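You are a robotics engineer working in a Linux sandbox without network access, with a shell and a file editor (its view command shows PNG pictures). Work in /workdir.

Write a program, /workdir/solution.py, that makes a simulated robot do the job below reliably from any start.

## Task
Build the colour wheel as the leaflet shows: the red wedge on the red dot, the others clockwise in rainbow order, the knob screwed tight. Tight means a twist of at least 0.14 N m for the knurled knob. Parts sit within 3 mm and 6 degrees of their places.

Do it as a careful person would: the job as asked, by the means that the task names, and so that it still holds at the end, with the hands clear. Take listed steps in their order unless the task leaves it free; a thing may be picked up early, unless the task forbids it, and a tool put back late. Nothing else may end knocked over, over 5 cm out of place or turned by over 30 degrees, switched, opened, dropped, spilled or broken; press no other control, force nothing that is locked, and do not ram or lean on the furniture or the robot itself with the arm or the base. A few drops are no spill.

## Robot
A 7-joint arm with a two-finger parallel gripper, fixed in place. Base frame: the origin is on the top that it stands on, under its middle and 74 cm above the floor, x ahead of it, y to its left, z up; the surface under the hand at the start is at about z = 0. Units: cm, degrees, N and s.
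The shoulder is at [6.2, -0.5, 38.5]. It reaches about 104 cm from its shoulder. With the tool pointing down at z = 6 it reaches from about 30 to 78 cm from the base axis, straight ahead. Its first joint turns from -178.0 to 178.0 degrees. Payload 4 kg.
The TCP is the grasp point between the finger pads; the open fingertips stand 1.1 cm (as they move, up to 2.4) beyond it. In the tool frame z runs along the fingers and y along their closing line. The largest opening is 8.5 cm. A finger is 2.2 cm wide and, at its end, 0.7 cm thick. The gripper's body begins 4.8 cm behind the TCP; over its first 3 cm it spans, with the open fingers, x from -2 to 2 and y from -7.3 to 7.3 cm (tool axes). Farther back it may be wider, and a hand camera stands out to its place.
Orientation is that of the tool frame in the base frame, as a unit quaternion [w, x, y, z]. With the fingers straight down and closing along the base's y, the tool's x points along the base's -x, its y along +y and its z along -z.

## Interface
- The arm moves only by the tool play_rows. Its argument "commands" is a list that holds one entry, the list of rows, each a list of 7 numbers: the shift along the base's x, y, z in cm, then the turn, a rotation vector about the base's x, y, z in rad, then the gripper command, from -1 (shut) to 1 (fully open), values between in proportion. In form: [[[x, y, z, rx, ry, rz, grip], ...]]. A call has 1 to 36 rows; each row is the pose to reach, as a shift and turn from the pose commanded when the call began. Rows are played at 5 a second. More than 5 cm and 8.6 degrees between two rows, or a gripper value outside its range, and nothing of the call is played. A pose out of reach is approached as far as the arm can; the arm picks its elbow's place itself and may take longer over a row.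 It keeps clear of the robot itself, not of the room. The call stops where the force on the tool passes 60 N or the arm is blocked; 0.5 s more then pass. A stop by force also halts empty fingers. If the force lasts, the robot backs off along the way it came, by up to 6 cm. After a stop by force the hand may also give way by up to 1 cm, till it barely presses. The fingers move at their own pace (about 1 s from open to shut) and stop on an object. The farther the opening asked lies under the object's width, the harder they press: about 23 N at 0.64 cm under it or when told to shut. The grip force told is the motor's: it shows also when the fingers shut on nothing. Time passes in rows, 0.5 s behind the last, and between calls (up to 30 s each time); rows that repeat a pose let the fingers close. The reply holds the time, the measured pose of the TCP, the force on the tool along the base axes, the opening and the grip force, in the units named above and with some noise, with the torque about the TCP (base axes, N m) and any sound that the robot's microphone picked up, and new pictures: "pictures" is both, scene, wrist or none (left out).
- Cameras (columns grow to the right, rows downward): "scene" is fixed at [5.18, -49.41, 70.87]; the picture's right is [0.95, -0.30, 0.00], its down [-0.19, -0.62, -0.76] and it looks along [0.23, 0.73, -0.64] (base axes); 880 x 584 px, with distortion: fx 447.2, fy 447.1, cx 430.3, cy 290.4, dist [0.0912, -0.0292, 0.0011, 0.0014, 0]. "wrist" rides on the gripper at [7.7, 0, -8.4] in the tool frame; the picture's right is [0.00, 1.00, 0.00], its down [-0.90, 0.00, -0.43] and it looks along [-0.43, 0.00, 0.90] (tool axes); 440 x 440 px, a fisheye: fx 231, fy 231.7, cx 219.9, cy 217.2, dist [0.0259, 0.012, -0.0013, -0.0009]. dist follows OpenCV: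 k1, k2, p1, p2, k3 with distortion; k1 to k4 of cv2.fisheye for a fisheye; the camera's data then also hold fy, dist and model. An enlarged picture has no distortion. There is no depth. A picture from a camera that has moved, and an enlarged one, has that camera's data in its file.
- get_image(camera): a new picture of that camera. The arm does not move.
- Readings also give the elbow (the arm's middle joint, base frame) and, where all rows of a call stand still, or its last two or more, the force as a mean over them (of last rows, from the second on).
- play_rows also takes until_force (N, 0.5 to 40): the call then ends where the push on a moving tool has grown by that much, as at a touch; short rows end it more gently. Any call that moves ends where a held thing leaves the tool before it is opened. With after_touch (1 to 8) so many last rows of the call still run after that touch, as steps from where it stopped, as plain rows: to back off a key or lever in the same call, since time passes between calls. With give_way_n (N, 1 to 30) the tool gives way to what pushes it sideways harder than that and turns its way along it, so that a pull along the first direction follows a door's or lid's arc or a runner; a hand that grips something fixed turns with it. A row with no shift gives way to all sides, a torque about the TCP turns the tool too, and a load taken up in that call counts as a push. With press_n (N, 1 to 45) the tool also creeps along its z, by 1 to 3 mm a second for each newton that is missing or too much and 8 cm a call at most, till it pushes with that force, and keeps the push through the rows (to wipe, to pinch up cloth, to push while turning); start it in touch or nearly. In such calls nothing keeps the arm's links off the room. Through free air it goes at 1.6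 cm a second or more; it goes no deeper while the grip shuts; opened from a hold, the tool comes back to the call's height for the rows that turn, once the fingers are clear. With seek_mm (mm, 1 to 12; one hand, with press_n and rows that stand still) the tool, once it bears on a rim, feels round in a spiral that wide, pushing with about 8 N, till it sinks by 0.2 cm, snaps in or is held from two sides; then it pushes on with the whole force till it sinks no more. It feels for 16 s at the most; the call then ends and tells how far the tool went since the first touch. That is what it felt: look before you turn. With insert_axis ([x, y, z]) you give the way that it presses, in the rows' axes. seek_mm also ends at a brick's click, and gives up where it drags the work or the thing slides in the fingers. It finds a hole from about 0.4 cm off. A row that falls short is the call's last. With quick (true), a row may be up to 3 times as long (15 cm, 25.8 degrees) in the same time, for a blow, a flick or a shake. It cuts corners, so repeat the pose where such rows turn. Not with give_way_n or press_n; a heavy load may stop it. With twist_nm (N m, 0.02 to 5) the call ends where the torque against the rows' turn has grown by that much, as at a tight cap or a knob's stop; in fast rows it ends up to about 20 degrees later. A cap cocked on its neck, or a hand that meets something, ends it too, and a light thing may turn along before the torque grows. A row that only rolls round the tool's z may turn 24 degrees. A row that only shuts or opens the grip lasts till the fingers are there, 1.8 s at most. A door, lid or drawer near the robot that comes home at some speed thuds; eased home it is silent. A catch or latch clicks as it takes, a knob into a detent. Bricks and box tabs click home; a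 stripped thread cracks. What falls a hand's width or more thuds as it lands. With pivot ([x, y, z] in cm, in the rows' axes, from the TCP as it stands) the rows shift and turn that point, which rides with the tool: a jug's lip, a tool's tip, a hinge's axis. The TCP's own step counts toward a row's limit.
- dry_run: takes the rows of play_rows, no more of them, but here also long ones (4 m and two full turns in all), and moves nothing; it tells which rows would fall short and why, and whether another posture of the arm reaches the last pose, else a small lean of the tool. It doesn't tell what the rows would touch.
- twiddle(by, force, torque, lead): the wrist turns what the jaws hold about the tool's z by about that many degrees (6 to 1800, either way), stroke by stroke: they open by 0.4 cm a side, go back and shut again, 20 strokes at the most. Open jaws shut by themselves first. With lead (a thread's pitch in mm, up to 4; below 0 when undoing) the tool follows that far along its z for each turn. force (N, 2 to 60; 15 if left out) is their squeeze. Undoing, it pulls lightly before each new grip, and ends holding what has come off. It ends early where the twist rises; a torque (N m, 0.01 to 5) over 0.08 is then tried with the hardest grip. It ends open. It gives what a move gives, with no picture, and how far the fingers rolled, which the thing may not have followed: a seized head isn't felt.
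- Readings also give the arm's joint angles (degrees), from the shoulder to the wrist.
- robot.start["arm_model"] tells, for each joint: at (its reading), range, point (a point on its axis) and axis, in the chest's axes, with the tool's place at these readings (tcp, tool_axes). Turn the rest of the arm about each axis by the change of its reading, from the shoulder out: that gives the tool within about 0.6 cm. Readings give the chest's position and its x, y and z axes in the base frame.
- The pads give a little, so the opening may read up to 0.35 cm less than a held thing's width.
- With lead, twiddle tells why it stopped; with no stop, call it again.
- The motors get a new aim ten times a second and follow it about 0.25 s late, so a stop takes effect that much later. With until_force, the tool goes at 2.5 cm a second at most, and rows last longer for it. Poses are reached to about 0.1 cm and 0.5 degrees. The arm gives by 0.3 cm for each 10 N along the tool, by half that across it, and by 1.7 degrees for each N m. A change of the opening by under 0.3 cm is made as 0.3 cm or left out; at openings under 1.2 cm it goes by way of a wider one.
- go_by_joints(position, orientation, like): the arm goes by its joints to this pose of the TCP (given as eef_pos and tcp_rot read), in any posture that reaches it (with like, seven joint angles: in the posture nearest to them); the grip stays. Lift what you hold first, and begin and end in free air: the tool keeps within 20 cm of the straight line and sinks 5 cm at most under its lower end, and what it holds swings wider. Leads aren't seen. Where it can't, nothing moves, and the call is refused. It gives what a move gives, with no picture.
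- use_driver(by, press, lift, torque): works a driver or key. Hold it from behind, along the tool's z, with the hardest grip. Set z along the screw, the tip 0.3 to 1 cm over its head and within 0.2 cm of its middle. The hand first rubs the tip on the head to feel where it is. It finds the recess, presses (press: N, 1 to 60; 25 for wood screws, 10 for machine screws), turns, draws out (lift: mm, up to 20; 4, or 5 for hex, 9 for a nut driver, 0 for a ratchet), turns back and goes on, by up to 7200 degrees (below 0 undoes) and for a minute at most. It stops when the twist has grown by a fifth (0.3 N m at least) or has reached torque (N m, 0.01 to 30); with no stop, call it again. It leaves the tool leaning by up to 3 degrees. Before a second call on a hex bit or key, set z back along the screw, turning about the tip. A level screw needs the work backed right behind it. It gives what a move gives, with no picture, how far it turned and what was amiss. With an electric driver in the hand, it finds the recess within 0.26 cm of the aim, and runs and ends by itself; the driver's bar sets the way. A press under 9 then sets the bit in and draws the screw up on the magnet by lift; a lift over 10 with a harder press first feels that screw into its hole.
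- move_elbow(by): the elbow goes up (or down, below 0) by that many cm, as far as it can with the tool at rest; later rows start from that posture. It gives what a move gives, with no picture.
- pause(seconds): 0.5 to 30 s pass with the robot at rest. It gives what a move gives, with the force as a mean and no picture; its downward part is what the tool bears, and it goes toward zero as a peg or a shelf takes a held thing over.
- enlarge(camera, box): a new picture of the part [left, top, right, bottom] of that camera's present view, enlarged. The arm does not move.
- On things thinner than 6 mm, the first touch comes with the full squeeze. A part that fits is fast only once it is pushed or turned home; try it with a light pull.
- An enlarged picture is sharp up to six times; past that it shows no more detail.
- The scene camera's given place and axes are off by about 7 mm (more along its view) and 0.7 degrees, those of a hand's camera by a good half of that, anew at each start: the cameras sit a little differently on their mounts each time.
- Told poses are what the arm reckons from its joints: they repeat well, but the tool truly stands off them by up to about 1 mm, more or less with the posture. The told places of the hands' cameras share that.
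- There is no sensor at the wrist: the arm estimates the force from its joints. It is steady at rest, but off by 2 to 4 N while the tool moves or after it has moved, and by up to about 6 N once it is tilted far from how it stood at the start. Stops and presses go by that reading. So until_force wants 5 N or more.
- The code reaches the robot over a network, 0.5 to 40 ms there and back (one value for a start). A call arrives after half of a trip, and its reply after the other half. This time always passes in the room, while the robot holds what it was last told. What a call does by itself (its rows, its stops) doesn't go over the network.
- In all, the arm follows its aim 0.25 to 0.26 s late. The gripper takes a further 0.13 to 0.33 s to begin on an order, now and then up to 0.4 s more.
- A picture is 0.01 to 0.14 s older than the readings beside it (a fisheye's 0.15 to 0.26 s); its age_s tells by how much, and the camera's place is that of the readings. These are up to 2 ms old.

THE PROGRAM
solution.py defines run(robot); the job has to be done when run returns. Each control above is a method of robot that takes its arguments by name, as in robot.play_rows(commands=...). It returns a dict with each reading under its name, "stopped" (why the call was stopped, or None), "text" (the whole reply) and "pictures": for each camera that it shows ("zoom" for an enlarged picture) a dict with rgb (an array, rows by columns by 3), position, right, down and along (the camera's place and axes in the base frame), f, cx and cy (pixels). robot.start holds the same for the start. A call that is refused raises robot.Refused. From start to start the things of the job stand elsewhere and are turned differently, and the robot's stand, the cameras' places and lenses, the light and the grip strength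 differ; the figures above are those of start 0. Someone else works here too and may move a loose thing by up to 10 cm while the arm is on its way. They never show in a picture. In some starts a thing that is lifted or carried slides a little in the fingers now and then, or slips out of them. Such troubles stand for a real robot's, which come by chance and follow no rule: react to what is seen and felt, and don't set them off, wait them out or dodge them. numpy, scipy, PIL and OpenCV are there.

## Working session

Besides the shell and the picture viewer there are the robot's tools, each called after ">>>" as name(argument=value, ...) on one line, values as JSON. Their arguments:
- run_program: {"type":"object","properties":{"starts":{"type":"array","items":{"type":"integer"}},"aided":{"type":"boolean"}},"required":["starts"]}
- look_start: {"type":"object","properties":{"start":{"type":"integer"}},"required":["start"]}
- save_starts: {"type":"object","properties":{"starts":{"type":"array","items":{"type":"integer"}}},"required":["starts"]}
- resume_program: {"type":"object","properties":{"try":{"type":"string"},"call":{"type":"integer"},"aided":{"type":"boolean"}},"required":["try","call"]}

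Start 0 reads:
t: 0.0
eef_pos: [47.04, 27.18, 37.44]
tcp_rot: [0.0, 0.0, 1.0, 0.0]
wrist_force: [0.0, 0.0, 0.0]
wrist_torque: [0.0, 0.0, 0.0]
grip_width: 8.52
finger_force: 0.0
joint angles: [23.6, 27.6, -15.8, 77.3, 7.4, 76.1, 140.5]
elbow: [23.9, 7.2, 75.91]
chest position: [-0.0, -0.02, 38.48]
chest axes: [[1.0, 0.0, 0.0], [0.0, 1.0, 0.0], [0.0, 0.0, 1.0]]
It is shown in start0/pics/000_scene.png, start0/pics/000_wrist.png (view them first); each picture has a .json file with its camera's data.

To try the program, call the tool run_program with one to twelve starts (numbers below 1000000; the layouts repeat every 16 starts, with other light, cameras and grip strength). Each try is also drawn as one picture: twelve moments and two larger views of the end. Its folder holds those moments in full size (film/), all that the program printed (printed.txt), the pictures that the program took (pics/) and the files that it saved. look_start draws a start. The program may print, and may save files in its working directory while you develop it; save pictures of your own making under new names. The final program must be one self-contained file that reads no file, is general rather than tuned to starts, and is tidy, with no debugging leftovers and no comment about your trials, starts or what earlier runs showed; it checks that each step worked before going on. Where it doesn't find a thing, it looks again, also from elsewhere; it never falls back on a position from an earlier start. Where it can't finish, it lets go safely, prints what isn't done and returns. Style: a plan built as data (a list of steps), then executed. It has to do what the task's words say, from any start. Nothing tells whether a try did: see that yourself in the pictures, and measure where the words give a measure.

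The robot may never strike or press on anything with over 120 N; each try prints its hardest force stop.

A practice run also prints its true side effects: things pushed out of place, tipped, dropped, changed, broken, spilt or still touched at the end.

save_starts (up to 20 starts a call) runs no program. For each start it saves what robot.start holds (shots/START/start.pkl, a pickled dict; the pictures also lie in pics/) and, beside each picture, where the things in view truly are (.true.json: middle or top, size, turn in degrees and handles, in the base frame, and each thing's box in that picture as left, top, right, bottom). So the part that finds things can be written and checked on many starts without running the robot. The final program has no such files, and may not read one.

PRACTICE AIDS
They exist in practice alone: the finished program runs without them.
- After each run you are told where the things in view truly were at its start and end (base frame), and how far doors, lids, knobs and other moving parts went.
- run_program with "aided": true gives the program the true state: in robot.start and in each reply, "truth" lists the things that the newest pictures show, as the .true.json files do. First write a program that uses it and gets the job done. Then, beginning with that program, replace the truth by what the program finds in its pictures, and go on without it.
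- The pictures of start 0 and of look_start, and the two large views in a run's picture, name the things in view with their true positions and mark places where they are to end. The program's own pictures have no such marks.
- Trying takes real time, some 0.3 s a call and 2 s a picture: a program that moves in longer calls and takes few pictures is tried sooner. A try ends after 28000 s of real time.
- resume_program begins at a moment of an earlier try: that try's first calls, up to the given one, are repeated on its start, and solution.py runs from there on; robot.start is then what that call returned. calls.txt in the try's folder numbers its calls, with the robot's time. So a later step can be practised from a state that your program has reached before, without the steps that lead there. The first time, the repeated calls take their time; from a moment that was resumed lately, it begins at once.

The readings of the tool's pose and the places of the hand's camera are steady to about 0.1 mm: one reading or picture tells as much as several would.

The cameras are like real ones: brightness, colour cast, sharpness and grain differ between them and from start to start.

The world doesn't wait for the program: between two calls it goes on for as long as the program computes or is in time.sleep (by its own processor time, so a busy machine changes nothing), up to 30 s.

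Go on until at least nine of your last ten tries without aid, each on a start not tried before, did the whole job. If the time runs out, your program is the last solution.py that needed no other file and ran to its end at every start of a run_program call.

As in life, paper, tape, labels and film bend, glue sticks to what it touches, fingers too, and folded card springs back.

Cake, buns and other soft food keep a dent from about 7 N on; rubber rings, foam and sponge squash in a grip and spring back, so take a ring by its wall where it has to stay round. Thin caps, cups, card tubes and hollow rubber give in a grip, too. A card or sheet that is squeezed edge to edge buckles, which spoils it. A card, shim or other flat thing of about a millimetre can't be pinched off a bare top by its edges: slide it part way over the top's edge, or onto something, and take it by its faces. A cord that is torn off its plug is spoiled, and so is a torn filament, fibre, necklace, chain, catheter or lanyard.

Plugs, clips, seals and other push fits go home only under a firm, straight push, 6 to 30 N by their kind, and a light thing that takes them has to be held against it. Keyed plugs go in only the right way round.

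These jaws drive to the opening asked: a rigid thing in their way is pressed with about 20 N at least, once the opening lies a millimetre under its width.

```bash
cd /workdir; ls -laR . | head -50; cat start0/pics/*.json; nproc; free -g; python3 -c "import numpy, scipy, cv2, PIL; print(numpy.__version__, scipy.__version__, cv2.__version__, PIL.__version__)"
```

```text
.:
total 16
drwxr-xr-x  4 agent agent 4096 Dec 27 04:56 .
drwxr-xr-x 22 root  root  4096 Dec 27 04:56 ..
drwxr-xr-x  2 agent agent 4096 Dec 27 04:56 pics
drwxr-xr-x  3 agent agent 4096 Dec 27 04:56 start0

./pics:
total 8
drwxr-xr-x 2 agent agent 4096 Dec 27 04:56 .
drwxr-xr-x 4 agent agent 4096 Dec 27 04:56 ..

./start0:
total 12
drwxr-xr-x 3 agent agent 4096 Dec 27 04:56 .
drwxr-xr-x 4 agent agent 4096 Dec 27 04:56 ..
drwxr-xr-x 2 agent agent 4096 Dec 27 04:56 pics

./start0/pics:
total 944
drwxr-xr-x 2 agent agent   4096 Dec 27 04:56 .
drwxr-xr-x 3 agent agent   4096 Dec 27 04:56 ..
-rw-r--r-- 1 agent agent    272 Jan  1  1970 000_scene.json
-rw-r--r-- 1 agent agent 680993 Jan  1  1970 000_scene.png
-rw-r--r-- 1 agent agent    268 Jan  1  1970 000_wrist.json
-rw-r--r-- 1 agent agent 265646 Jan  1  1970 000_wrist.png
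{"position": [5.18, -49.41, 70.87], "right": [0.955, -0.2967, 0.0], "down": [-0.1914, -0.6159, -0.7642], "along": [0.2268, 0.7298, -0.6449], "f": 447.2, "cx": 430.3, "cy": 290.4, "fy": 447.1, "dist": [0.0912, -0.0292, 0.0011, 0.0014, 0], "model": "radial", "age_s": 0.027}{"position": [39.36, 27.24, 45.88], "right": [-0.0014, 1.0, 0.0006], "down": [0.9031, 0.0009, 0.4294], "along": [0.4294, 0.0012, -0.9031], "f": 231.0, "cx": 219.9, "cy": 217.2, "fy": 231.7, "dist": [0.0259, 0.012, -0.0013, -0.0009], "model": "fisheye", "age_s": 0.183}2
               total        used        free      shared  buff/cache   available
Mem:               3           0           3           0           0           3
Swap:              0           0           0
2.3.5 1.16.1 4.12.0 12.3.0
```

View /workdir/start0/pics/000_scene.png

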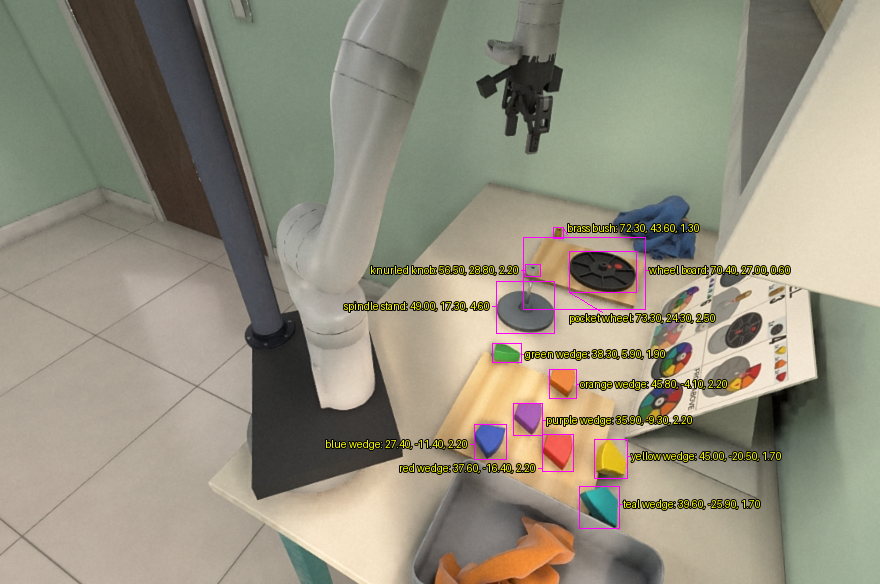

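View /workdir/start0/pics/000_wrist.png

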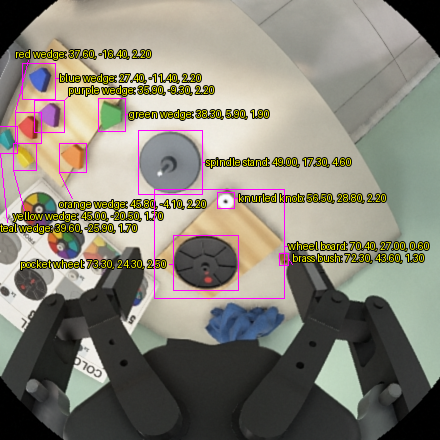

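>>> save_starts(starts=[0,1,2,3,4,5,6,7,8,9,10,11,12,13,14,15])

```text
shots/0: start.pkl, pics/000_scene.true.json, pics/000_wrist.true.json
shots/1: start.pkl, pics/000_scene.true.json, pics/000_wrist.true.json
shots/2: start.pkl, pics/000_scene.true.json, pics/000_wrist.true.json
shots/3: start.pkl, pics/000_scene.true.json, pics/000_wrist.true.json
shots/4: start.pkl, pics/000_scene.true.json, pics/000_wrist.true.json
shots/5: start.pkl, pics/000_scene.true.json, pics/000_wrist.true.json
shots/6: start.pkl, pics/000_scene.true.json, pics/000_wrist.true.json
shots/7: start.pkl, pics/000_scene.true.json, pics/000_wrist.true.json
shots/8: start.pkl, pics/000_scene.true.json, pics/000_wrist.true.json
shots/9: start.pkl, pics/000_scene.true.json, pics/000_wrist.true.json
shots/10: start.pkl, pics/000_scene.true.json, pics/000_wrist.true.json
shots/11: start.pkl, pics/000_scene.true.json, pics/000_wrist.true.json
shots/12: start.pkl, pics/000_scene.true.json, pics/000_wrist.true.json
shots/13: start.pkl, pics/000_scene.true.json, pics/000_wrist.true.json
shots/14: start.pkl, pics/000_scene.true.json, pics/000_wrist.true.json
shots/15: start.pkl, pics/000_scene.true.json, pics/000_wrist.true.json
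```

>>> look_start(start=1)

```text
t: 0.0
eef_pos: [21.04, 31.17, 36.8]
tcp_rot: [0.0, 0.002, 1.0, 0.0]
wrist_force: [0.0, 0.0, 0.0]
wrist_torque: [0.0, 0.0, 0.0]
grip_width: 8.53
finger_force: 0.0
joint angles: [63.7, 7.8, -0.4, 105.4, 0.1, 66.7, 115.7]
elbow: [9.01, 4.89, 80.18]
chest position: [0.01, 0.01, 38.47]
chest axes: [[1.0, -0.0002, 0.0], [0.0002, 1.0, 0.0], [0.0, 0.0, 1.0]]
pictures: runs/002_start1/pics/000_scene.png, runs/002_start1/pics/000_wrist.png
```

```bash
cd /workdir; ls -R shots/0 runs; cat shots/0/pics/000_scene.true.json; echo; cat shots/0/pics/000_wrist.true.json; python3 -c "
import pickle
s=pickle.load(open('shots/0/start.pkl','rb'))
for k,v in s.items():
    if k=='pictures':
        for c,p in v.items(): print(c,{kk:(vv if kk!='rgb' else vv.shape) for kk,vv in p.items()})
    else: print(k,v)
"
```

```text
runs:
002_start1

runs/002_start1:
pics

runs/002_start1/pics:
000_scene.json
000_scene.png
000_wrist.json
000_wrist.png

shots/0:
pics
start.pkl

shots/0/pics:
000_scene.json
000_scene.png
000_scene.true.json
000_wrist.json
000_wrist.png
000_wrist.true.json
{"time_s": 0.0, "things": [{"name": "spindle stand", "centre": [49.0, 17.3, 4.6], "size": [13.0, 13.0, 9.3], "yaw": -54.0, "tilt": 0, "foot_top_z": [0.0, 9.3], "box": [496, 281, 554, 333]}, {"name": "brass bush", "centre": [72.3, 43.6, 1.3], "size": [2.0, 1.9, 2.5], "yaw": 49.0, "tilt": 0, "foot_top_z": [0.0, 2.5], "box": [553, 227, 563, 238]}, {"name": "pocket wheel", "centre": [73.3, 24.3, 2.5], "size": [15.7, 15.3, 2.6], "yaw": -84.0, "tilt": 0, "foot_top_z": [1.2, 3.8], "box": [569, 251, 636, 292]}, {"name": "red wedge", "centre": [37.6, -16.4, 2.2], "size": [5.9, 4.3, 2.0], "yaw": -132.0, "tilt": 0, "foot_top_z": [1.2, 3.2], "box": [542, 434, 573, 471]}, {"name": "orange wedge",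 "centre": [45.8, -4.1, 2.2], "size": [5.9, 4.3, 2.0], "yaw": -131.0, "tilt": 0, "foot_top_z": [1.2, 3.2], "box": [549, 369, 576, 398]}, {"name": "yellow wedge", "centre": [45.0, -20.5, 1.7], "size": [5.9, 4.3, 2.0], "yaw": 44.0, "tilt": 24, "foot_top_z": [-0.1, 3.5], "box": [594, 439, 627, 478]}, {"name": "green wedge", "centre": [38.3, 5.9, 1.9], "size": [5.9, 4.3, 2.0], "yaw": 170.0, "tilt": 26, "foot_top_z": [-0.5, 4.3], "box": [492, 343, 521, 362]}, {"name": "teal wedge", "centre": [39.6, -25.9, 1.7], "size": [5.9, 4.3, 2.0], "yaw": 116.0, "tilt": 22, "foot_top_z": [-0.5, 4.0], "box": [579, 486, 619, 528]}, {"name": "blue wedge", "centre": [27.4, -11.4, 2.2], "size": [5.9, 4.3, 2.0], "yaw": -144.0, "tilt": 0, "foot_top_z": [1.2, 3.2], "box": [474, 424, 506, 459]}, {"name": "purple wedge", "centre": [35.9, -9.3, 2.2], "size": [5.9, 4.3, 2.0], "yaw": -132.0, "tilt": 0, "foot_top_z": [1.2, 3.2], "box": [513, 403, 542, 435]}, {"name": "knurled knob", "centre": [56.5, 28.8, 2.2], "size": [3.2, 3.2, 2.0], "yaw": 142.0, "tilt": 0, "foot_top_z": [1.2, 3.2], "box": [525, 264, 540, 276]}, {"name": "wheel board", "centre": [70.4, 27.0, 0.6], "size": [19.0, 26.0, 1.2], "yaw": -134.0, "tilt": 0, "foot_top_z": [0.0, 1.2], "box": [523, 237, 645, 309]}]}
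{"time_s": 0.0, "things": [{"name": "spindle stand", "centre": [49.0, 17.3, 4.6], "size": [13.0, 13.0, 9.3], "yaw": -54.0, "tilt": 0, "foot_top_z": [0.0, 9.3], "box": [138, 130, 202, 194]}, {"name": "brass bush", "centre": [72.3, 43.6, 1.3], "size": [2.0, 1.9, 2.5], "yaw": 49.0, "tilt": 0, "foot_top_z": [0.0, 2.5], "box": [279, 253, 288, 265]}, {"name": "pocket wheel", "centre": [73.3, 24.3, 2.5], "size": [15.7, 15.3, 2.6], "yaw": -84.0, "tilt": 0, "foot_top_z": [1.2, 3.8], "box": [173, 235, 238, 290]}, {"name": "red wedge", "centre": [37.6, -16.4, 2.2], "size": [5.9, 4.3, 2.0], "yaw": -132.0, "tilt": 0, "foot_top_z": [1.2, 3.2], "box": [15, 112, 41, 143]}, {"name": "orange wedge", "centre": [45.8, -4.1, 2.2], "size": [5.9, 4.3, 2.0], "yaw": -131.0, "tilt": 0, "foot_top_z": [1.2, 3.2], "box": [59, 143, 86, 172]}, {"name": "yellow wedge", "centre": [45.0, -20.5, 1.7], "size": [5.9, 4.3, 2.0], "yaw": 44.0, "tilt": 24, "foot_top_z": [-0.1, 3.5], "box": [13, 143, 36, 170]}, {"name": "green wedge", "centre": [38.3, 5.9, 1.9], "size": [5.9, 4.3, 2.0], "yaw": 170.0, "tilt": 26, "foot_top_z": [-0.5, 4.3], "box": [98, 98, 125, 131]}, {"name": "teal wedge", "centre": [39.6, -25.9, 1.7], "size": [5.9, 4.3, 2.0], "yaw": 116.0, "tilt": 22, "foot_top_z": [-0.5, 4.0], "box": [-3, 126, 17, 153]}, {"name": "blue wedge", "centre": [27.4, -11.4, 2.2], "size": [5.9, 4.3, 2.0], "yaw": -144.0, "tilt": 0, "foot_top_z": [1.2, 3.2], "box": [22, 63, 55, 99]}, {"name": "purple wedge", "centre": [35.9, -9.3, 2.2], "size": [5.9, 4.3, 2.0], "yaw": -132.0, "tilt": 0, "foot_top_z": [1.2, 3.2], "box": [34, 100, 64, 132]}, {"name": "knurled knob", "centre": [56.5, 28.8, 2.2], "size": [3.2, 3.2, 2.0], "yaw": 142.0, "tilt": 0, "foot_top_z": [1.2, 3.2], "box": [217, 192, 234, 208]}, {"name": "wheel board",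 "centre": [70.4, 27.0, 0.6], "size": [19.0, 26.0, 1.2], "yaw": -134.0, "tilt": 0, "foot_top_z": [0.0, 1.2], "box": [154, 189, 284, 298]}]}stopped None
text t: 0.0
eef_pos: [47.04, 27.18, 37.44]
tcp_rot: [0.0, 0.0, 1.0, 0.0]
wrist_force: [0.0, 0.0, 0.0]
wrist_torque: [0.0, 0.0, 0.0]
grip_width: 8.52
finger_force: 0.0
joint angles: [23.6, 27.6, -15.8, 77.3, 7.4, 76.1, 140.5]
elbow: [23.9, 7.2, 75.91]
chest position: [-0.0, -0.02, 38.48]
chest axes: [[1.0, 0.0, 0.0], [0.0, 1.0, 0.0], [0.0, 0.0, 1.0]]
t 0.0
eef_pos [47.04, 27.18, 37.44]
tcp_rot [0.0, 0.0, 1.0, 0.0]
wrist_force [0.0, 0.0, 0.0]
wrist_torque [0.0, 0.0, 0.0]
grip_width 8.52
finger_force 0.0
joint angles [23.6, 27.6, -15.8, 77.3, 7.4, 76.1, 140.5]
elbow [23.9, 7.2, 75.91]
chest position [-0.0, -0.02, 38.48]
chest axes [[1.0, 0.0, 0.0], [0.0, 1.0, 0.0], [0.0, 0.0, 1.0]]
scene {'position': array([  5.18, -49.41,  70.87]), 'right': array([ 0.955 , -0.2967,  0.    ]), 'down': array([-0.1914, -0.6159, -0.7642]), 'along': array([ 0.2268,  0.7298, -0.6449]), 'f': 447.2, 'cx': 430.3, 'cy': 290.4, 'fy': 447.1, 'dist': array([ 0.0912, -0.0292,  0.0011,  0.0014,  0.    ]), 'model': 'radial', 'age_s': 0.027, 'rgb': (584, 880, 3)}
wrist {'position': array([39.36, 27.24, 45.88]), 'right': array([-1.4e-03,  1.0e+00,  6.0e-04]), 'down': array([9.031e-01, 9.000e-04, 4.294e-01]), 'along': array([ 0.4294,  0.0012, -0.9031]), 'f': 231.0, 'cx': 219.9, 'cy': 217.2, 'fy': 231.7, 'dist': array([ 0.0259,  0.012 , -0.0013, -0.0009]), 'model': 'fisheye', 'age_s': 0.183, 'rgb': (440, 440, 3)}
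arm_model {'at': [23.64, 27.56, -15.79, 77.35, 7.45, 76.1, 140.53], 'range': [[-175.0, 175.0], [-126.0, 126.0], [-175.0, 175.0], [2.0, 145.0], [-175.0, 175.0], [-117.0, 117.0], [-175.0, 175.0]], 'point': [[6.0, 0.0, -12.83], [6.22, -0.49, 0.0], [15.39, 2.83, 18.66], [23.91, 7.23, 37.39], [39.14, 20.61, 32.46], [47.06, 27.16, 29.92], [47.05, 27.18, 13.17]], 'axis': [[0.0, 0.0, 1.0], [-0.4011, 0.9161, 0.0], [-0.4238, -0.1855, -0.8866], [-0.607, 0.7847, 0.1259], [-0.7488, -0.6177, 0.2402], [-0.6364, 0.7714, 0.0001], [0.0, -0.0001, 1.0]], 'slides': [False, False, False, False, False, False, False], 'tcp': [47.05, 27.18, -1.03], 'tool_axes': [[-1.0, -0.0009, 0.0], [-0.0009, 1.0, 0.0001], [0.0, 0.0001, -1.0]]}
```

View /workdir/runs/002_start1/pics/000_scene.png

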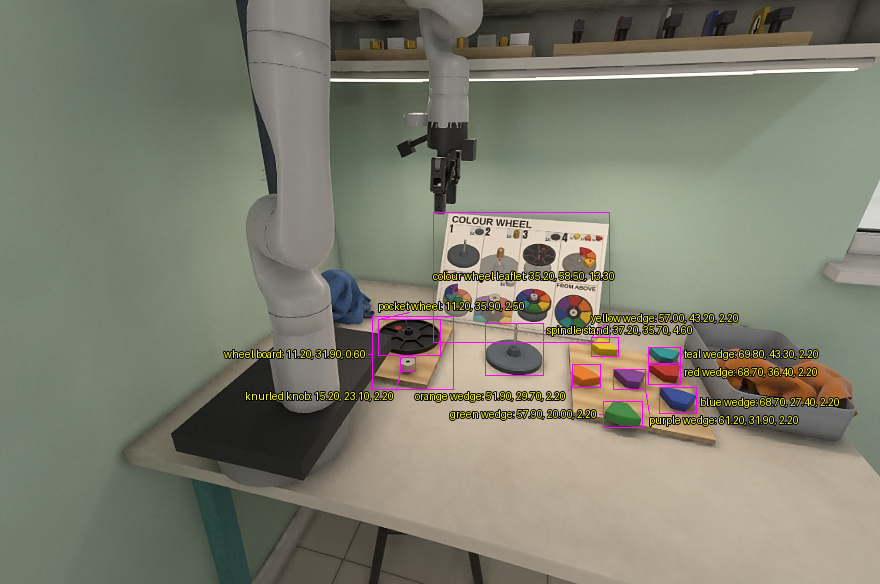

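View /workdir/runs/002_start1/pics/000_wrist.png

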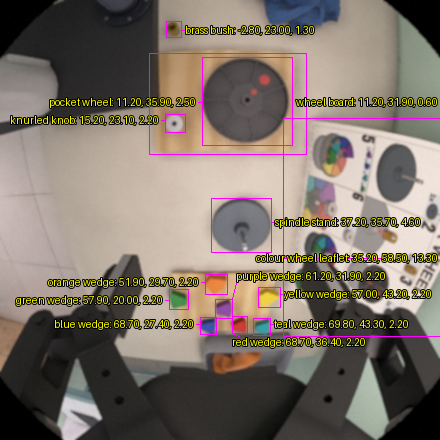

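```bash
cd /workdir; cat > ov.py <<'E'
import pickle, json, numpy as np, cv2
for g in range(2):
    ims=[]
    for s in range(g*8,g*8+8):
        st=pickle.load(open(f'shots/{s}/start.pkl','rb'))
        a=st['pictures']['scene']['rgb']; b=st['pictures']['wrist']['rgb']
        a=cv2.resize(a,(663,440),interpolation=cv2.INTER_AREA)
        im=np.hstack([a,b]).copy(); cv2.putText(im,str(s),(10,30),0,1,(255,0,0),2)
        ims.append(im)
    cv2.imwrite(f'pics/ov{g}.png',np.vstack([np.hstack(ims[i:i+2]) for i in range(0,8,2)])[:,:,::-1])
for s in range(16):
    st=pickle.load(open(f'shots/{s}/start.pkl','rb'))
    T={}
    for c in('scene','wrist'):
        for t in json.load(open(f'shots/{s}/pics/000_{c}.true.json'))['things']: T[t['name']]=t
    print('==',s,st['eef_pos'],st['tcp_rot'],st['joint angles'],st['arm_model']['point'][1],st['chest position'],st['pictures']['scene']['position'])
    print('   '+'; '.join(f"{n.replace(' wedge','')} {t['centre']} y{t['yaw']:.0f}"+(f" T{t['tilt']}" if t['tilt'] else '') for n,t in T.items()))
    print('   sizes',{n:t['size'] for n,t in T.items() if 'wedge' not in n or 'red' in n})
E
python3 ov.py
cat > solution.py <<'E'
def run(robot):
    for box in ([430,205,615,345],[430,205,530,280],[520,210,620,285],[430,270,530,345],[520,275,620,350],[370,310,470,385],[470,310,570,385],[560,330,720,440]):
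        robot.enlarge(camera='scene',box=box)
E
```

```text
== 0 [47.04, 27.18, 37.44] [0.0, 0.0, 1.0, 0.0] [23.6, 27.6, -15.8, 77.3, 7.4, 76.1, 140.5] [6.22, -0.49, 0.0] [-0.0, -0.02, 38.48] [  5.18 -49.41  70.87]
   spindle stand [49.0, 17.3, 4.6] y-54; brass bush [72.3, 43.6, 1.3] y49; pocket wheel [73.3, 24.3, 2.5] y-84; red [37.6, -16.4, 2.2] y-132; orange [45.8, -4.1, 2.2] y-131; yellow [45.0, -20.5, 1.7] y44 T24; green [38.3, 5.9, 1.9] y170 T26; teal [39.6, -25.9, 1.7] y116 T22; blue [27.4, -11.4, 2.2] y-144; purple [35.9, -9.3, 2.2] y-132; knurled knob [56.5, 28.8, 2.2] y142; wheel board [70.4, 27.0, 0.6] y-134
   sizes {'spindle stand': [13.0, 13.0, 9.3], 'brass bush': [2.0, 1.9, 2.5], 'pocket wheel': [15.7, 15.3, 2.6], 'red wedge': [5.9, 4.3, 2.0], 'knurled knob': [3.2, 3.2, 2.0], 'wheel board': [19.0, 26.0, 1.2]}
== 1 [21.04, 31.17, 36.8] [0.0, 0.002, 1.0, 0.0] [63.7, 7.8, -0.4, 105.4, 0.1, 66.7, 115.7] [6.48, -0.24, 0.0] [0.01, 0.01, 38.47] [ 39.81 -49.29  55.06]
   spindle stand [37.2, 35.7, 4.6] y-134; brass bush [-2.8, 23.0, 1.3] y22; pocket wheel [11.2, 35.9, 2.5] y50; red [68.7, 36.4, 2.2] y8; orange [51.9, 29.7, 2.2] y-34; yellow [57.0, 43.2, 2.2] y-53; green [57.9, 20.0, 2.2] y178; teal [69.8, 43.3, 2.2] y-4; blue [68.7, 27.4, 2.2] y-9; purple [61.2, 31.9, 2.2] y3; knurled knob [15.2, 23.1, 2.2] y0; wheel board [11.2, 31.9, 0.6] y0; colour wheel leaflet [35.2, 58.5, 13.3] y0
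   sizes {'spindle stand': [13.0, 13.0, 9.3], 'brass bush': [2.0, 1.9, 2.5], 'pocket wheel': [15.7, 15.3, 2.6], 'red wedge': [5.9, 4.3, 2.0], 'knurled knob': [3.2, 3.2, 2.0], 'wheel board': [19.0, 26.0, 1.2], 'colour wheel leaflet': [42.0, 19.3, 26.5]}
== 2 [21.4, -40.62, 36.95] [0.0, 0.001, 1.0, 0.0] [-66.7, 19.0, 3.7, 90.2, -1.2, 70.8, -109.5] [5.51, -0.21, 0.0] [-0.0, -0.0, 38.5] [  5.36 -64.56  54.82]
   spindle stand [32.6, -36.9, 4.6] y-80; brass bush [16.8, -6.3, 1.3] y0; pocket wheel [38.9, -15.5, 2.5] y95; red [36.4, -68.7, 2.2] y-82; orange [27.2, -49.2, 2.1] y-32 T25; yellow [46.2, -70.6, 1.8] y-121 T19; green [18.0, -50.4, 1.9] y41 T19; teal [41.9, -49.0, 2.0] y30 T24; blue [27.4, -68.7, 2.2] y-99; purple [27.9, -59.3, 2.2] y-20; knurled knob [26.4, -11.9, 2.2] y137; wedge board [32.0, -61.2, 0.6] y-90
   sizes {'spindle stand': [13.0, 13.0, 9.3], 'brass bush': [2.0, 1.9, 2.5], 'pocket wheel': [15.7, 15.3, 2.6], 'red wedge': [5.9, 4.3, 2.0], 'knurled knob': [3.2, 3.2, 2.0]}
== 3 [9.74, -51.95, 27.2] [0.0, 0.001, 1.0, -0.001] [-83.7, 35.2, 3.8, 82.8, -2.5, 62.1, -92.1] [5.47, -0.06, 0.0] [-0.01, -0.02, 38.48] [ 39.87 -64.78  70.63]
   spindle stand [28.0, -34.2, 4.6] y82; brass bush [14.9, -3.5, 1.3] y3; pocket wheel [36.9, -8.7, 2.5] y92; red [36.4, -68.7, 2.2] y-82; orange [24.4, -61.1, 2.2] y-165; yellow [44.7, -68.7, 2.2] y87; green [16.6, -51.3, 1.0] y79; teal [36.4, -53.7, 2.2] y-80; blue [27.4, -68.7, 2.2] y-99; purple [31.9, -61.2, 2.2] y-87; knurled knob [22.9, -19.4, 2.2] y-4; wedge board [32.0, -61.2, 0.6] y-90
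   sizes {'spindle stand': [13.0, 13.0, 9.3], 'brass bush': [2.0, 1.9, 2.5], 'pocket wheel': [15.7, 15.3, 2.6], 'red wedge': [5.9, 4.3, 2.0], 'knurled knob': [3.2, 3.2, 2.0]}
== 4 [54.22, 3.34, 28.67] [0.0, 0.0, 1.0, 0.0] [45.4, 50.9, 80.5, 91.1, -50.6, 81.9, -140.5] [6.38, -0.38, 0.0] [-0.0, 0.0, 38.47] [40.32 49.59 70.78]
   spindle stand [45.7, 14.2, 4.6] y36; brass bush [75.4, 39.5, 1.3] y107; pocket wheel [74.0, 21.0, 2.5] y-118; red [33.8, -17.8, 2.2] y-127; orange [40.5, 0.4, 2.2] y65; yellow [44.1, -17.0, 2.2] y-15; green [32.3, 8.1, 1.6] y178 T18; teal [47.0, -6.1, 2.2] y116; blue [27.4, -11.4, 2.2] y-144; purple [38.0, -9.4, 2.2] y35; knurled knob [59.3, 34.3, 1.2] y-22 T23; colour wheel leaflet [73.4, -9.4, 13.3] y-135; wedge board [35.9, -9.3, 0.6] y-135; wheel board [71.2, 26.1, 0.6] y-135
   sizes {'spindle stand': [13.0, 13.0, 9.3], 'brass bush': [2.0, 1.9, 2.5], 'pocket wheel': [15.7, 15.3, 2.6], 'red wedge': [5.9, 4.3, 2.0], 'knurled knob': [3.2, 3.2, 2.0], 'colour wheel leaflet': [42.0, 19.3, 26.5], 'wheel board': [19.0, 26.0, 1.2]}
== 5 [34.32, -15.19, 34.35] [0.0, 0.003, 1.0, 0.002] [-8.0, 6.0, 22.9, 112.9, -2.9, 61.6, -148.3] [5.93, -0.53, 0.0] [-0.01, 0.0, 38.47] [22.08 49.38 54.88]Traceback (most recent call last):
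  File "/workdir/ov.py", line 17, in <module>
    print('   '+'; '.join(f"{n.replace(' wedge','')} {t['centre']} y{t['yaw']:.0f}"+(f" T{t['tilt']}" if t['tilt'] else '') for n,t in T.items()))
                ~~~~~~~~~^^^^^^^^^^^^^^^^^^^^^^^^^^^^^^^^^^^^^^^^^^^^^^^^^^^^^^^^^^^^^^^^^^^^^^^^^^^^^^^^^^^^^^^^^^^^^^^^^^^^^^^^^^^^^^^^^^^^^^^^
  File "/workdir/ov.py", line 17, in <genexpr>
    print('   '+'; '.join(f"{n.replace(' wedge','')} {t['centre']} y{t['yaw']:.0f}"+(f" T{t['tilt']}" if t['tilt'] else '') for n,t in T.items()))
                                                                     ~^^^^^^^
KeyError: 'yaw'
```

>>> run_program(starts=[1], aided=true)

```text
start 1: the program ran to its end; ended at 0 s after 8 calls; force stops 0; side effects: none; picture: runs/003_start1/film.png
truly, at the start (base frame, cm): spindle stand middle [37.2, 35.7, 4.6], turned -134.0 degrees; brass bush middle [-2.8, 23.0, 1.3], turned 22.0 degrees; pocket wheel middle [11.2, 35.9, 2.5], turned 50.0 degrees; red wedge middle [68.7, 36.4, 2.2], turned 8.0 degrees; orange wedge middle [51.9, 29.7, 2.2], turned -34.0 degrees; yellow wedge middle [57.0, 43.2, 2.2], turned -53.0 degrees; green wedge middle [57.9, 20.0, 2.2], turned 178.0 degrees; teal wedge middle [69.8, 43.3, 2.2], turned -4.0 degrees; blue wedge middle [68.7, 27.4, 2.2], turned -9.0 degrees; purple wedge middle [61.2, 31.9, 2.2], turned 3.0 degrees; knurled knob middle [15.2, 23.1, 2.2], turned 0.0 degrees; wheel board middle [11.2, 31.9, 0.6], turned 0.0 degrees; colour wheel leaflet middle [35.2, 58.5, 13.3], turned 0.0 degrees
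truly, at the end (base frame, cm): spindle stand middle [37.2, 35.7, 4.6], turned -134.0 degrees; brass bush middle [-2.8, 23.0, 1.3], turned 22.0 degrees; pocket wheel middle [11.2, 35.9, 2.5], turned 50.0 degrees; red wedge middle [68.7, 36.4, 2.2], turned 8.0 degrees; orange wedge middle [51.9, 29.7, 2.2], turned -34.0 degrees; yellow wedge middle [57.0, 43.2, 2.2], turned -53.0 degrees; green wedge middle [57.9, 20.0, 2.2], turned 178.0 degrees; teal wedge middle [69.8, 43.3, 2.2], turned -4.0 degrees; blue wedge middle [68.7, 27.4, 2.2], turned -9.0 degrees; purple wedge middle [61.2, 31.9, 2.2], turned 3.0 degrees; knurled knob middle [15.2, 23.1, 2.2], turned 0.0 degrees; wheel board middle [11.2, 31.9, 0.6], turned 0.0 degrees; colour wheel leaflet middle [35.2, 58.5, 13.3], turned 0.0 degrees
```

```bash
cd /workdir; ls -R runs/003_start1; cat runs/003_start1/calls.txt; cat runs/003_start1/pics/001*.json; sed -i "s/y{t\['yaw'\]:.0f}/y{t.get('yaw')}/; s/if t\['tilt'\] else/if t.get('tilt') else/" ov.py; python3 ov.py | grep -v sizes | tail -22
```

```text
runs/003_start1:
calls.txt
film
film.png
pics
printed.txt
solution.py

runs/003_start1/film:
00_0s.png
01_0s.png
02_0s.png
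03_0s.png
04_0s.png
05_0s.png
06_0s.png
07_0s.png
08_0s.png
09_0s.png
10_0s.png
11_0s.png

runs/003_start1/pics:
000_scene.json
000_scene.png
000_wrist.json
000_wrist.png
001_zoom.json
001_zoom.png
002_zoom.json
002_zoom.png
003_zoom.json
003_zoom.png
004_zoom.json
004_zoom.png
005_zoom.json
005_zoom.png
006_zoom.json
006_zoom.png
007_zoom.json
007_zoom.png
008_zoom.json
008_zoom.png
1 0.0 s enlarge
2 0.1 s enlarge
3 0.1 s enlarge
4 0.1 s enlarge
5 0.1 s enlarge
6 0.2 s enlarge
7 0.2 s enlarge
8 0.2 s enlarge
{"position": [39.81, -49.29, 55.06], "right": [0.9654, 0.2609, 0.0], "down": [0.1069, -0.3956, -0.9122], "along": [-0.238, 0.8806, -0.4098], "f": 1709.5, "cx": 63.7, "cy": 353.8, "age_s": 0.107}== 0 [47.04, 27.18, 37.44] [0.0, 0.0, 1.0, 0.0] [23.6, 27.6, -15.8, 77.3, 7.4, 76.1, 140.5] [6.22, -0.49, 0.0] [-0.0, -0.02, 38.48] [  5.18 -49.41  70.87]
   spindle stand [49.0, 17.3, 4.6] y-54.0; brass bush [72.3, 43.6, 1.3] y49.0; pocket wheel [73.3, 24.3, 2.5] y-84.0; red [37.6, -16.4, 2.2] y-132.0; orange [45.8, -4.1, 2.2] y-131.0; yellow [45.0, -20.5, 1.7] y44.0 T24; green [38.3, 5.9, 1.9] y170.0 T26; teal [39.6, -25.9, 1.7] y116.0 T22; blue [27.4, -11.4, 2.2] y-144.0; purple [35.9, -9.3, 2.2] y-132.0; knurled knob [56.5, 28.8, 2.2] y142.0; wheel board [70.4, 27.0, 0.6] y-134.0
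== 1 [21.04, 31.17, 36.8] [0.0, 0.002, 1.0, 0.0] [63.7, 7.8, -0.4, 105.4, 0.1, 66.7, 115.7] [6.48, -0.24, 0.0] [0.01, 0.01, 38.47] [ 39.81 -49.29  55.06]
   spindle stand [37.2, 35.7, 4.6] y-134.0; brass bush [-2.8, 23.0, 1.3] y22.0; pocket wheel [11.2, 35.9, 2.5] y50.0; red [68.7, 36.4, 2.2] y8.0; orange [51.9, 29.7, 2.2] y-34.0; yellow [57.0, 43.2, 2.2] y-53.0; green [57.9, 20.0, 2.2] y178.0; teal [69.8, 43.3, 2.2] y-4.0; blue [68.7, 27.4, 2.2] y-9.0; purple [61.2, 31.9, 2.2] y3.0; knurled knob [15.2, 23.1, 2.2] y0.0; wheel board [11.2, 31.9, 0.6] y0.0; colour wheel leaflet [35.2, 58.5, 13.3] y0.0
== 2 [21.4, -40.62, 36.95] [0.0, 0.001, 1.0, 0.0] [-66.7, 19.0, 3.7, 90.2, -1.2, 70.8, -109.5] [5.51, -0.21, 0.0] [-0.0, -0.0, 38.5] [  5.36 -64.56  54.82]
   spindle stand [32.6, -36.9, 4.6] y-80.0; brass bush [16.8, -6.3, 1.3] y0.0; pocket wheel [38.9, -15.5, 2.5] y95.0; red [36.4, -68.7, 2.2] y-82.0; orange [27.2, -49.2, 2.1] y-32.0 T25; yellow [46.2, -70.6, 1.8] y-121.0 T19; green [18.0, -50.4, 1.9] y41.0 T19; teal [41.9, -49.0, 2.0] y30.0 T24; blue [27.4, -68.7, 2.2] y-99.0; purple [27.9, -59.3, 2.2] y-20.0; knurled knob [26.4, -11.9, 2.2] y137.0; wedge board [32.0, -61.2, 0.6] y-90.0
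== 3 [9.74, -51.95, 27.2] [0.0, 0.001, 1.0, -0.001] [-83.7, 35.2, 3.8, 82.8, -2.5, 62.1, -92.1] [5.47, -0.06, 0.0] [-0.01, -0.02, 38.48] [ 39.87 -64.78  70.63]
   spindle stand [28.0, -34.2, 4.6] y82.0; brass bush [14.9, -3.5, 1.3] y3.0; pocket wheel [36.9, -8.7, 2.5] y92.0; red [36.4, -68.7, 2.2] y-82.0; orange [24.4, -61.1, 2.2] y-165.0; yellow [44.7, -68.7, 2.2] y87.0; green [16.6, -51.3, 1.0] y79.0; teal [36.4, -53.7, 2.2] y-80.0; blue [27.4, -68.7, 2.2] y-99.0; purple [31.9, -61.2, 2.2] y-87.0; knurled knob [22.9, -19.4, 2.2] y-4.0; wedge board [32.0, -61.2, 0.6] y-90.0
== 4 [54.22, 3.34, 28.67] [0.0, 0.0, 1.0, 0.0] [45.4, 50.9, 80.5, 91.1, -50.6, 81.9, -140.5] [6.38, -0.38, 0.0] [-0.0, 0.0, 38.47] [40.32 49.59 70.78]
   spindle stand [45.7, 14.2, 4.6] y36.0; brass bush [75.4, 39.5, 1.3] y107.0; pocket wheel [74.0, 21.0, 2.5] y-118.0; red [33.8, -17.8, 2.2] y-127.0; orange [40.5, 0.4, 2.2] y65.0; yellow [44.1, -17.0, 2.2] y-15.0; green [32.3, 8.1, 1.6] y178.0 T18; teal [47.0, -6.1, 2.2] y116.0; blue [27.4, -11.4, 2.2] y-144.0; purple [38.0, -9.4, 2.2] y35.0; knurled knob [59.3, 34.3, 1.2] y-22.0 T23; colour wheel leaflet [73.4, -9.4, 13.3] y-135.0; wedge board [35.9, -9.3, 0.6] y-135.0; wheel board [71.2, 26.1, 0.6] y-135.0
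== 5 [34.32, -15.19, 34.35] [0.0, 0.003, 1.0, 0.002] [-8.0, 6.0, 22.9, 112.9, -2.9, 61.6, -148.3] [5.93, -0.53, 0.0] [-0.01, 0.0, 38.47] [22.08 49.38 54.88]
   spindle stand [47.4, 17.0, 4.6] y104.0; brass bush [64.1, 41.6, 1.0] y44.0 T90; pocket wheel [72.7, 21.5, 2.5] y48.0; red [34.3, -18.9, 2.2] y-9.0; orange [43.5, 0.4, 1.9] y-51.0 T31; yellow [40.1, -25.8, 1.8] y147.0 T16; green [29.8, 0.3, 2.2] y-123.0; teal [50.1, -5.2, 1.8] y-65.0 T23; blue [27.4, -11.4, 2.2] y-144.0; purple [35.9, -9.3, 2.2] y-132.0; knurled knob [62.1, 33.2, 2.2] y-58.0; wedge board [35.9, -9.3, 0.6] y-135.0; rag tub [24.8, -31.7, 3.5] y-135.0; polishing cloth [20.8, -32.9, 3.4] yNoneTraceback (most recent call last):
  File "/workdir/ov.py", line 18, in <module>
    print('   sizes',{n:t['size'] for n,t in T.items() if 'wedge' not in n or 'red' in n})
                        ~^^^^^^^^
KeyError: 'size'
```

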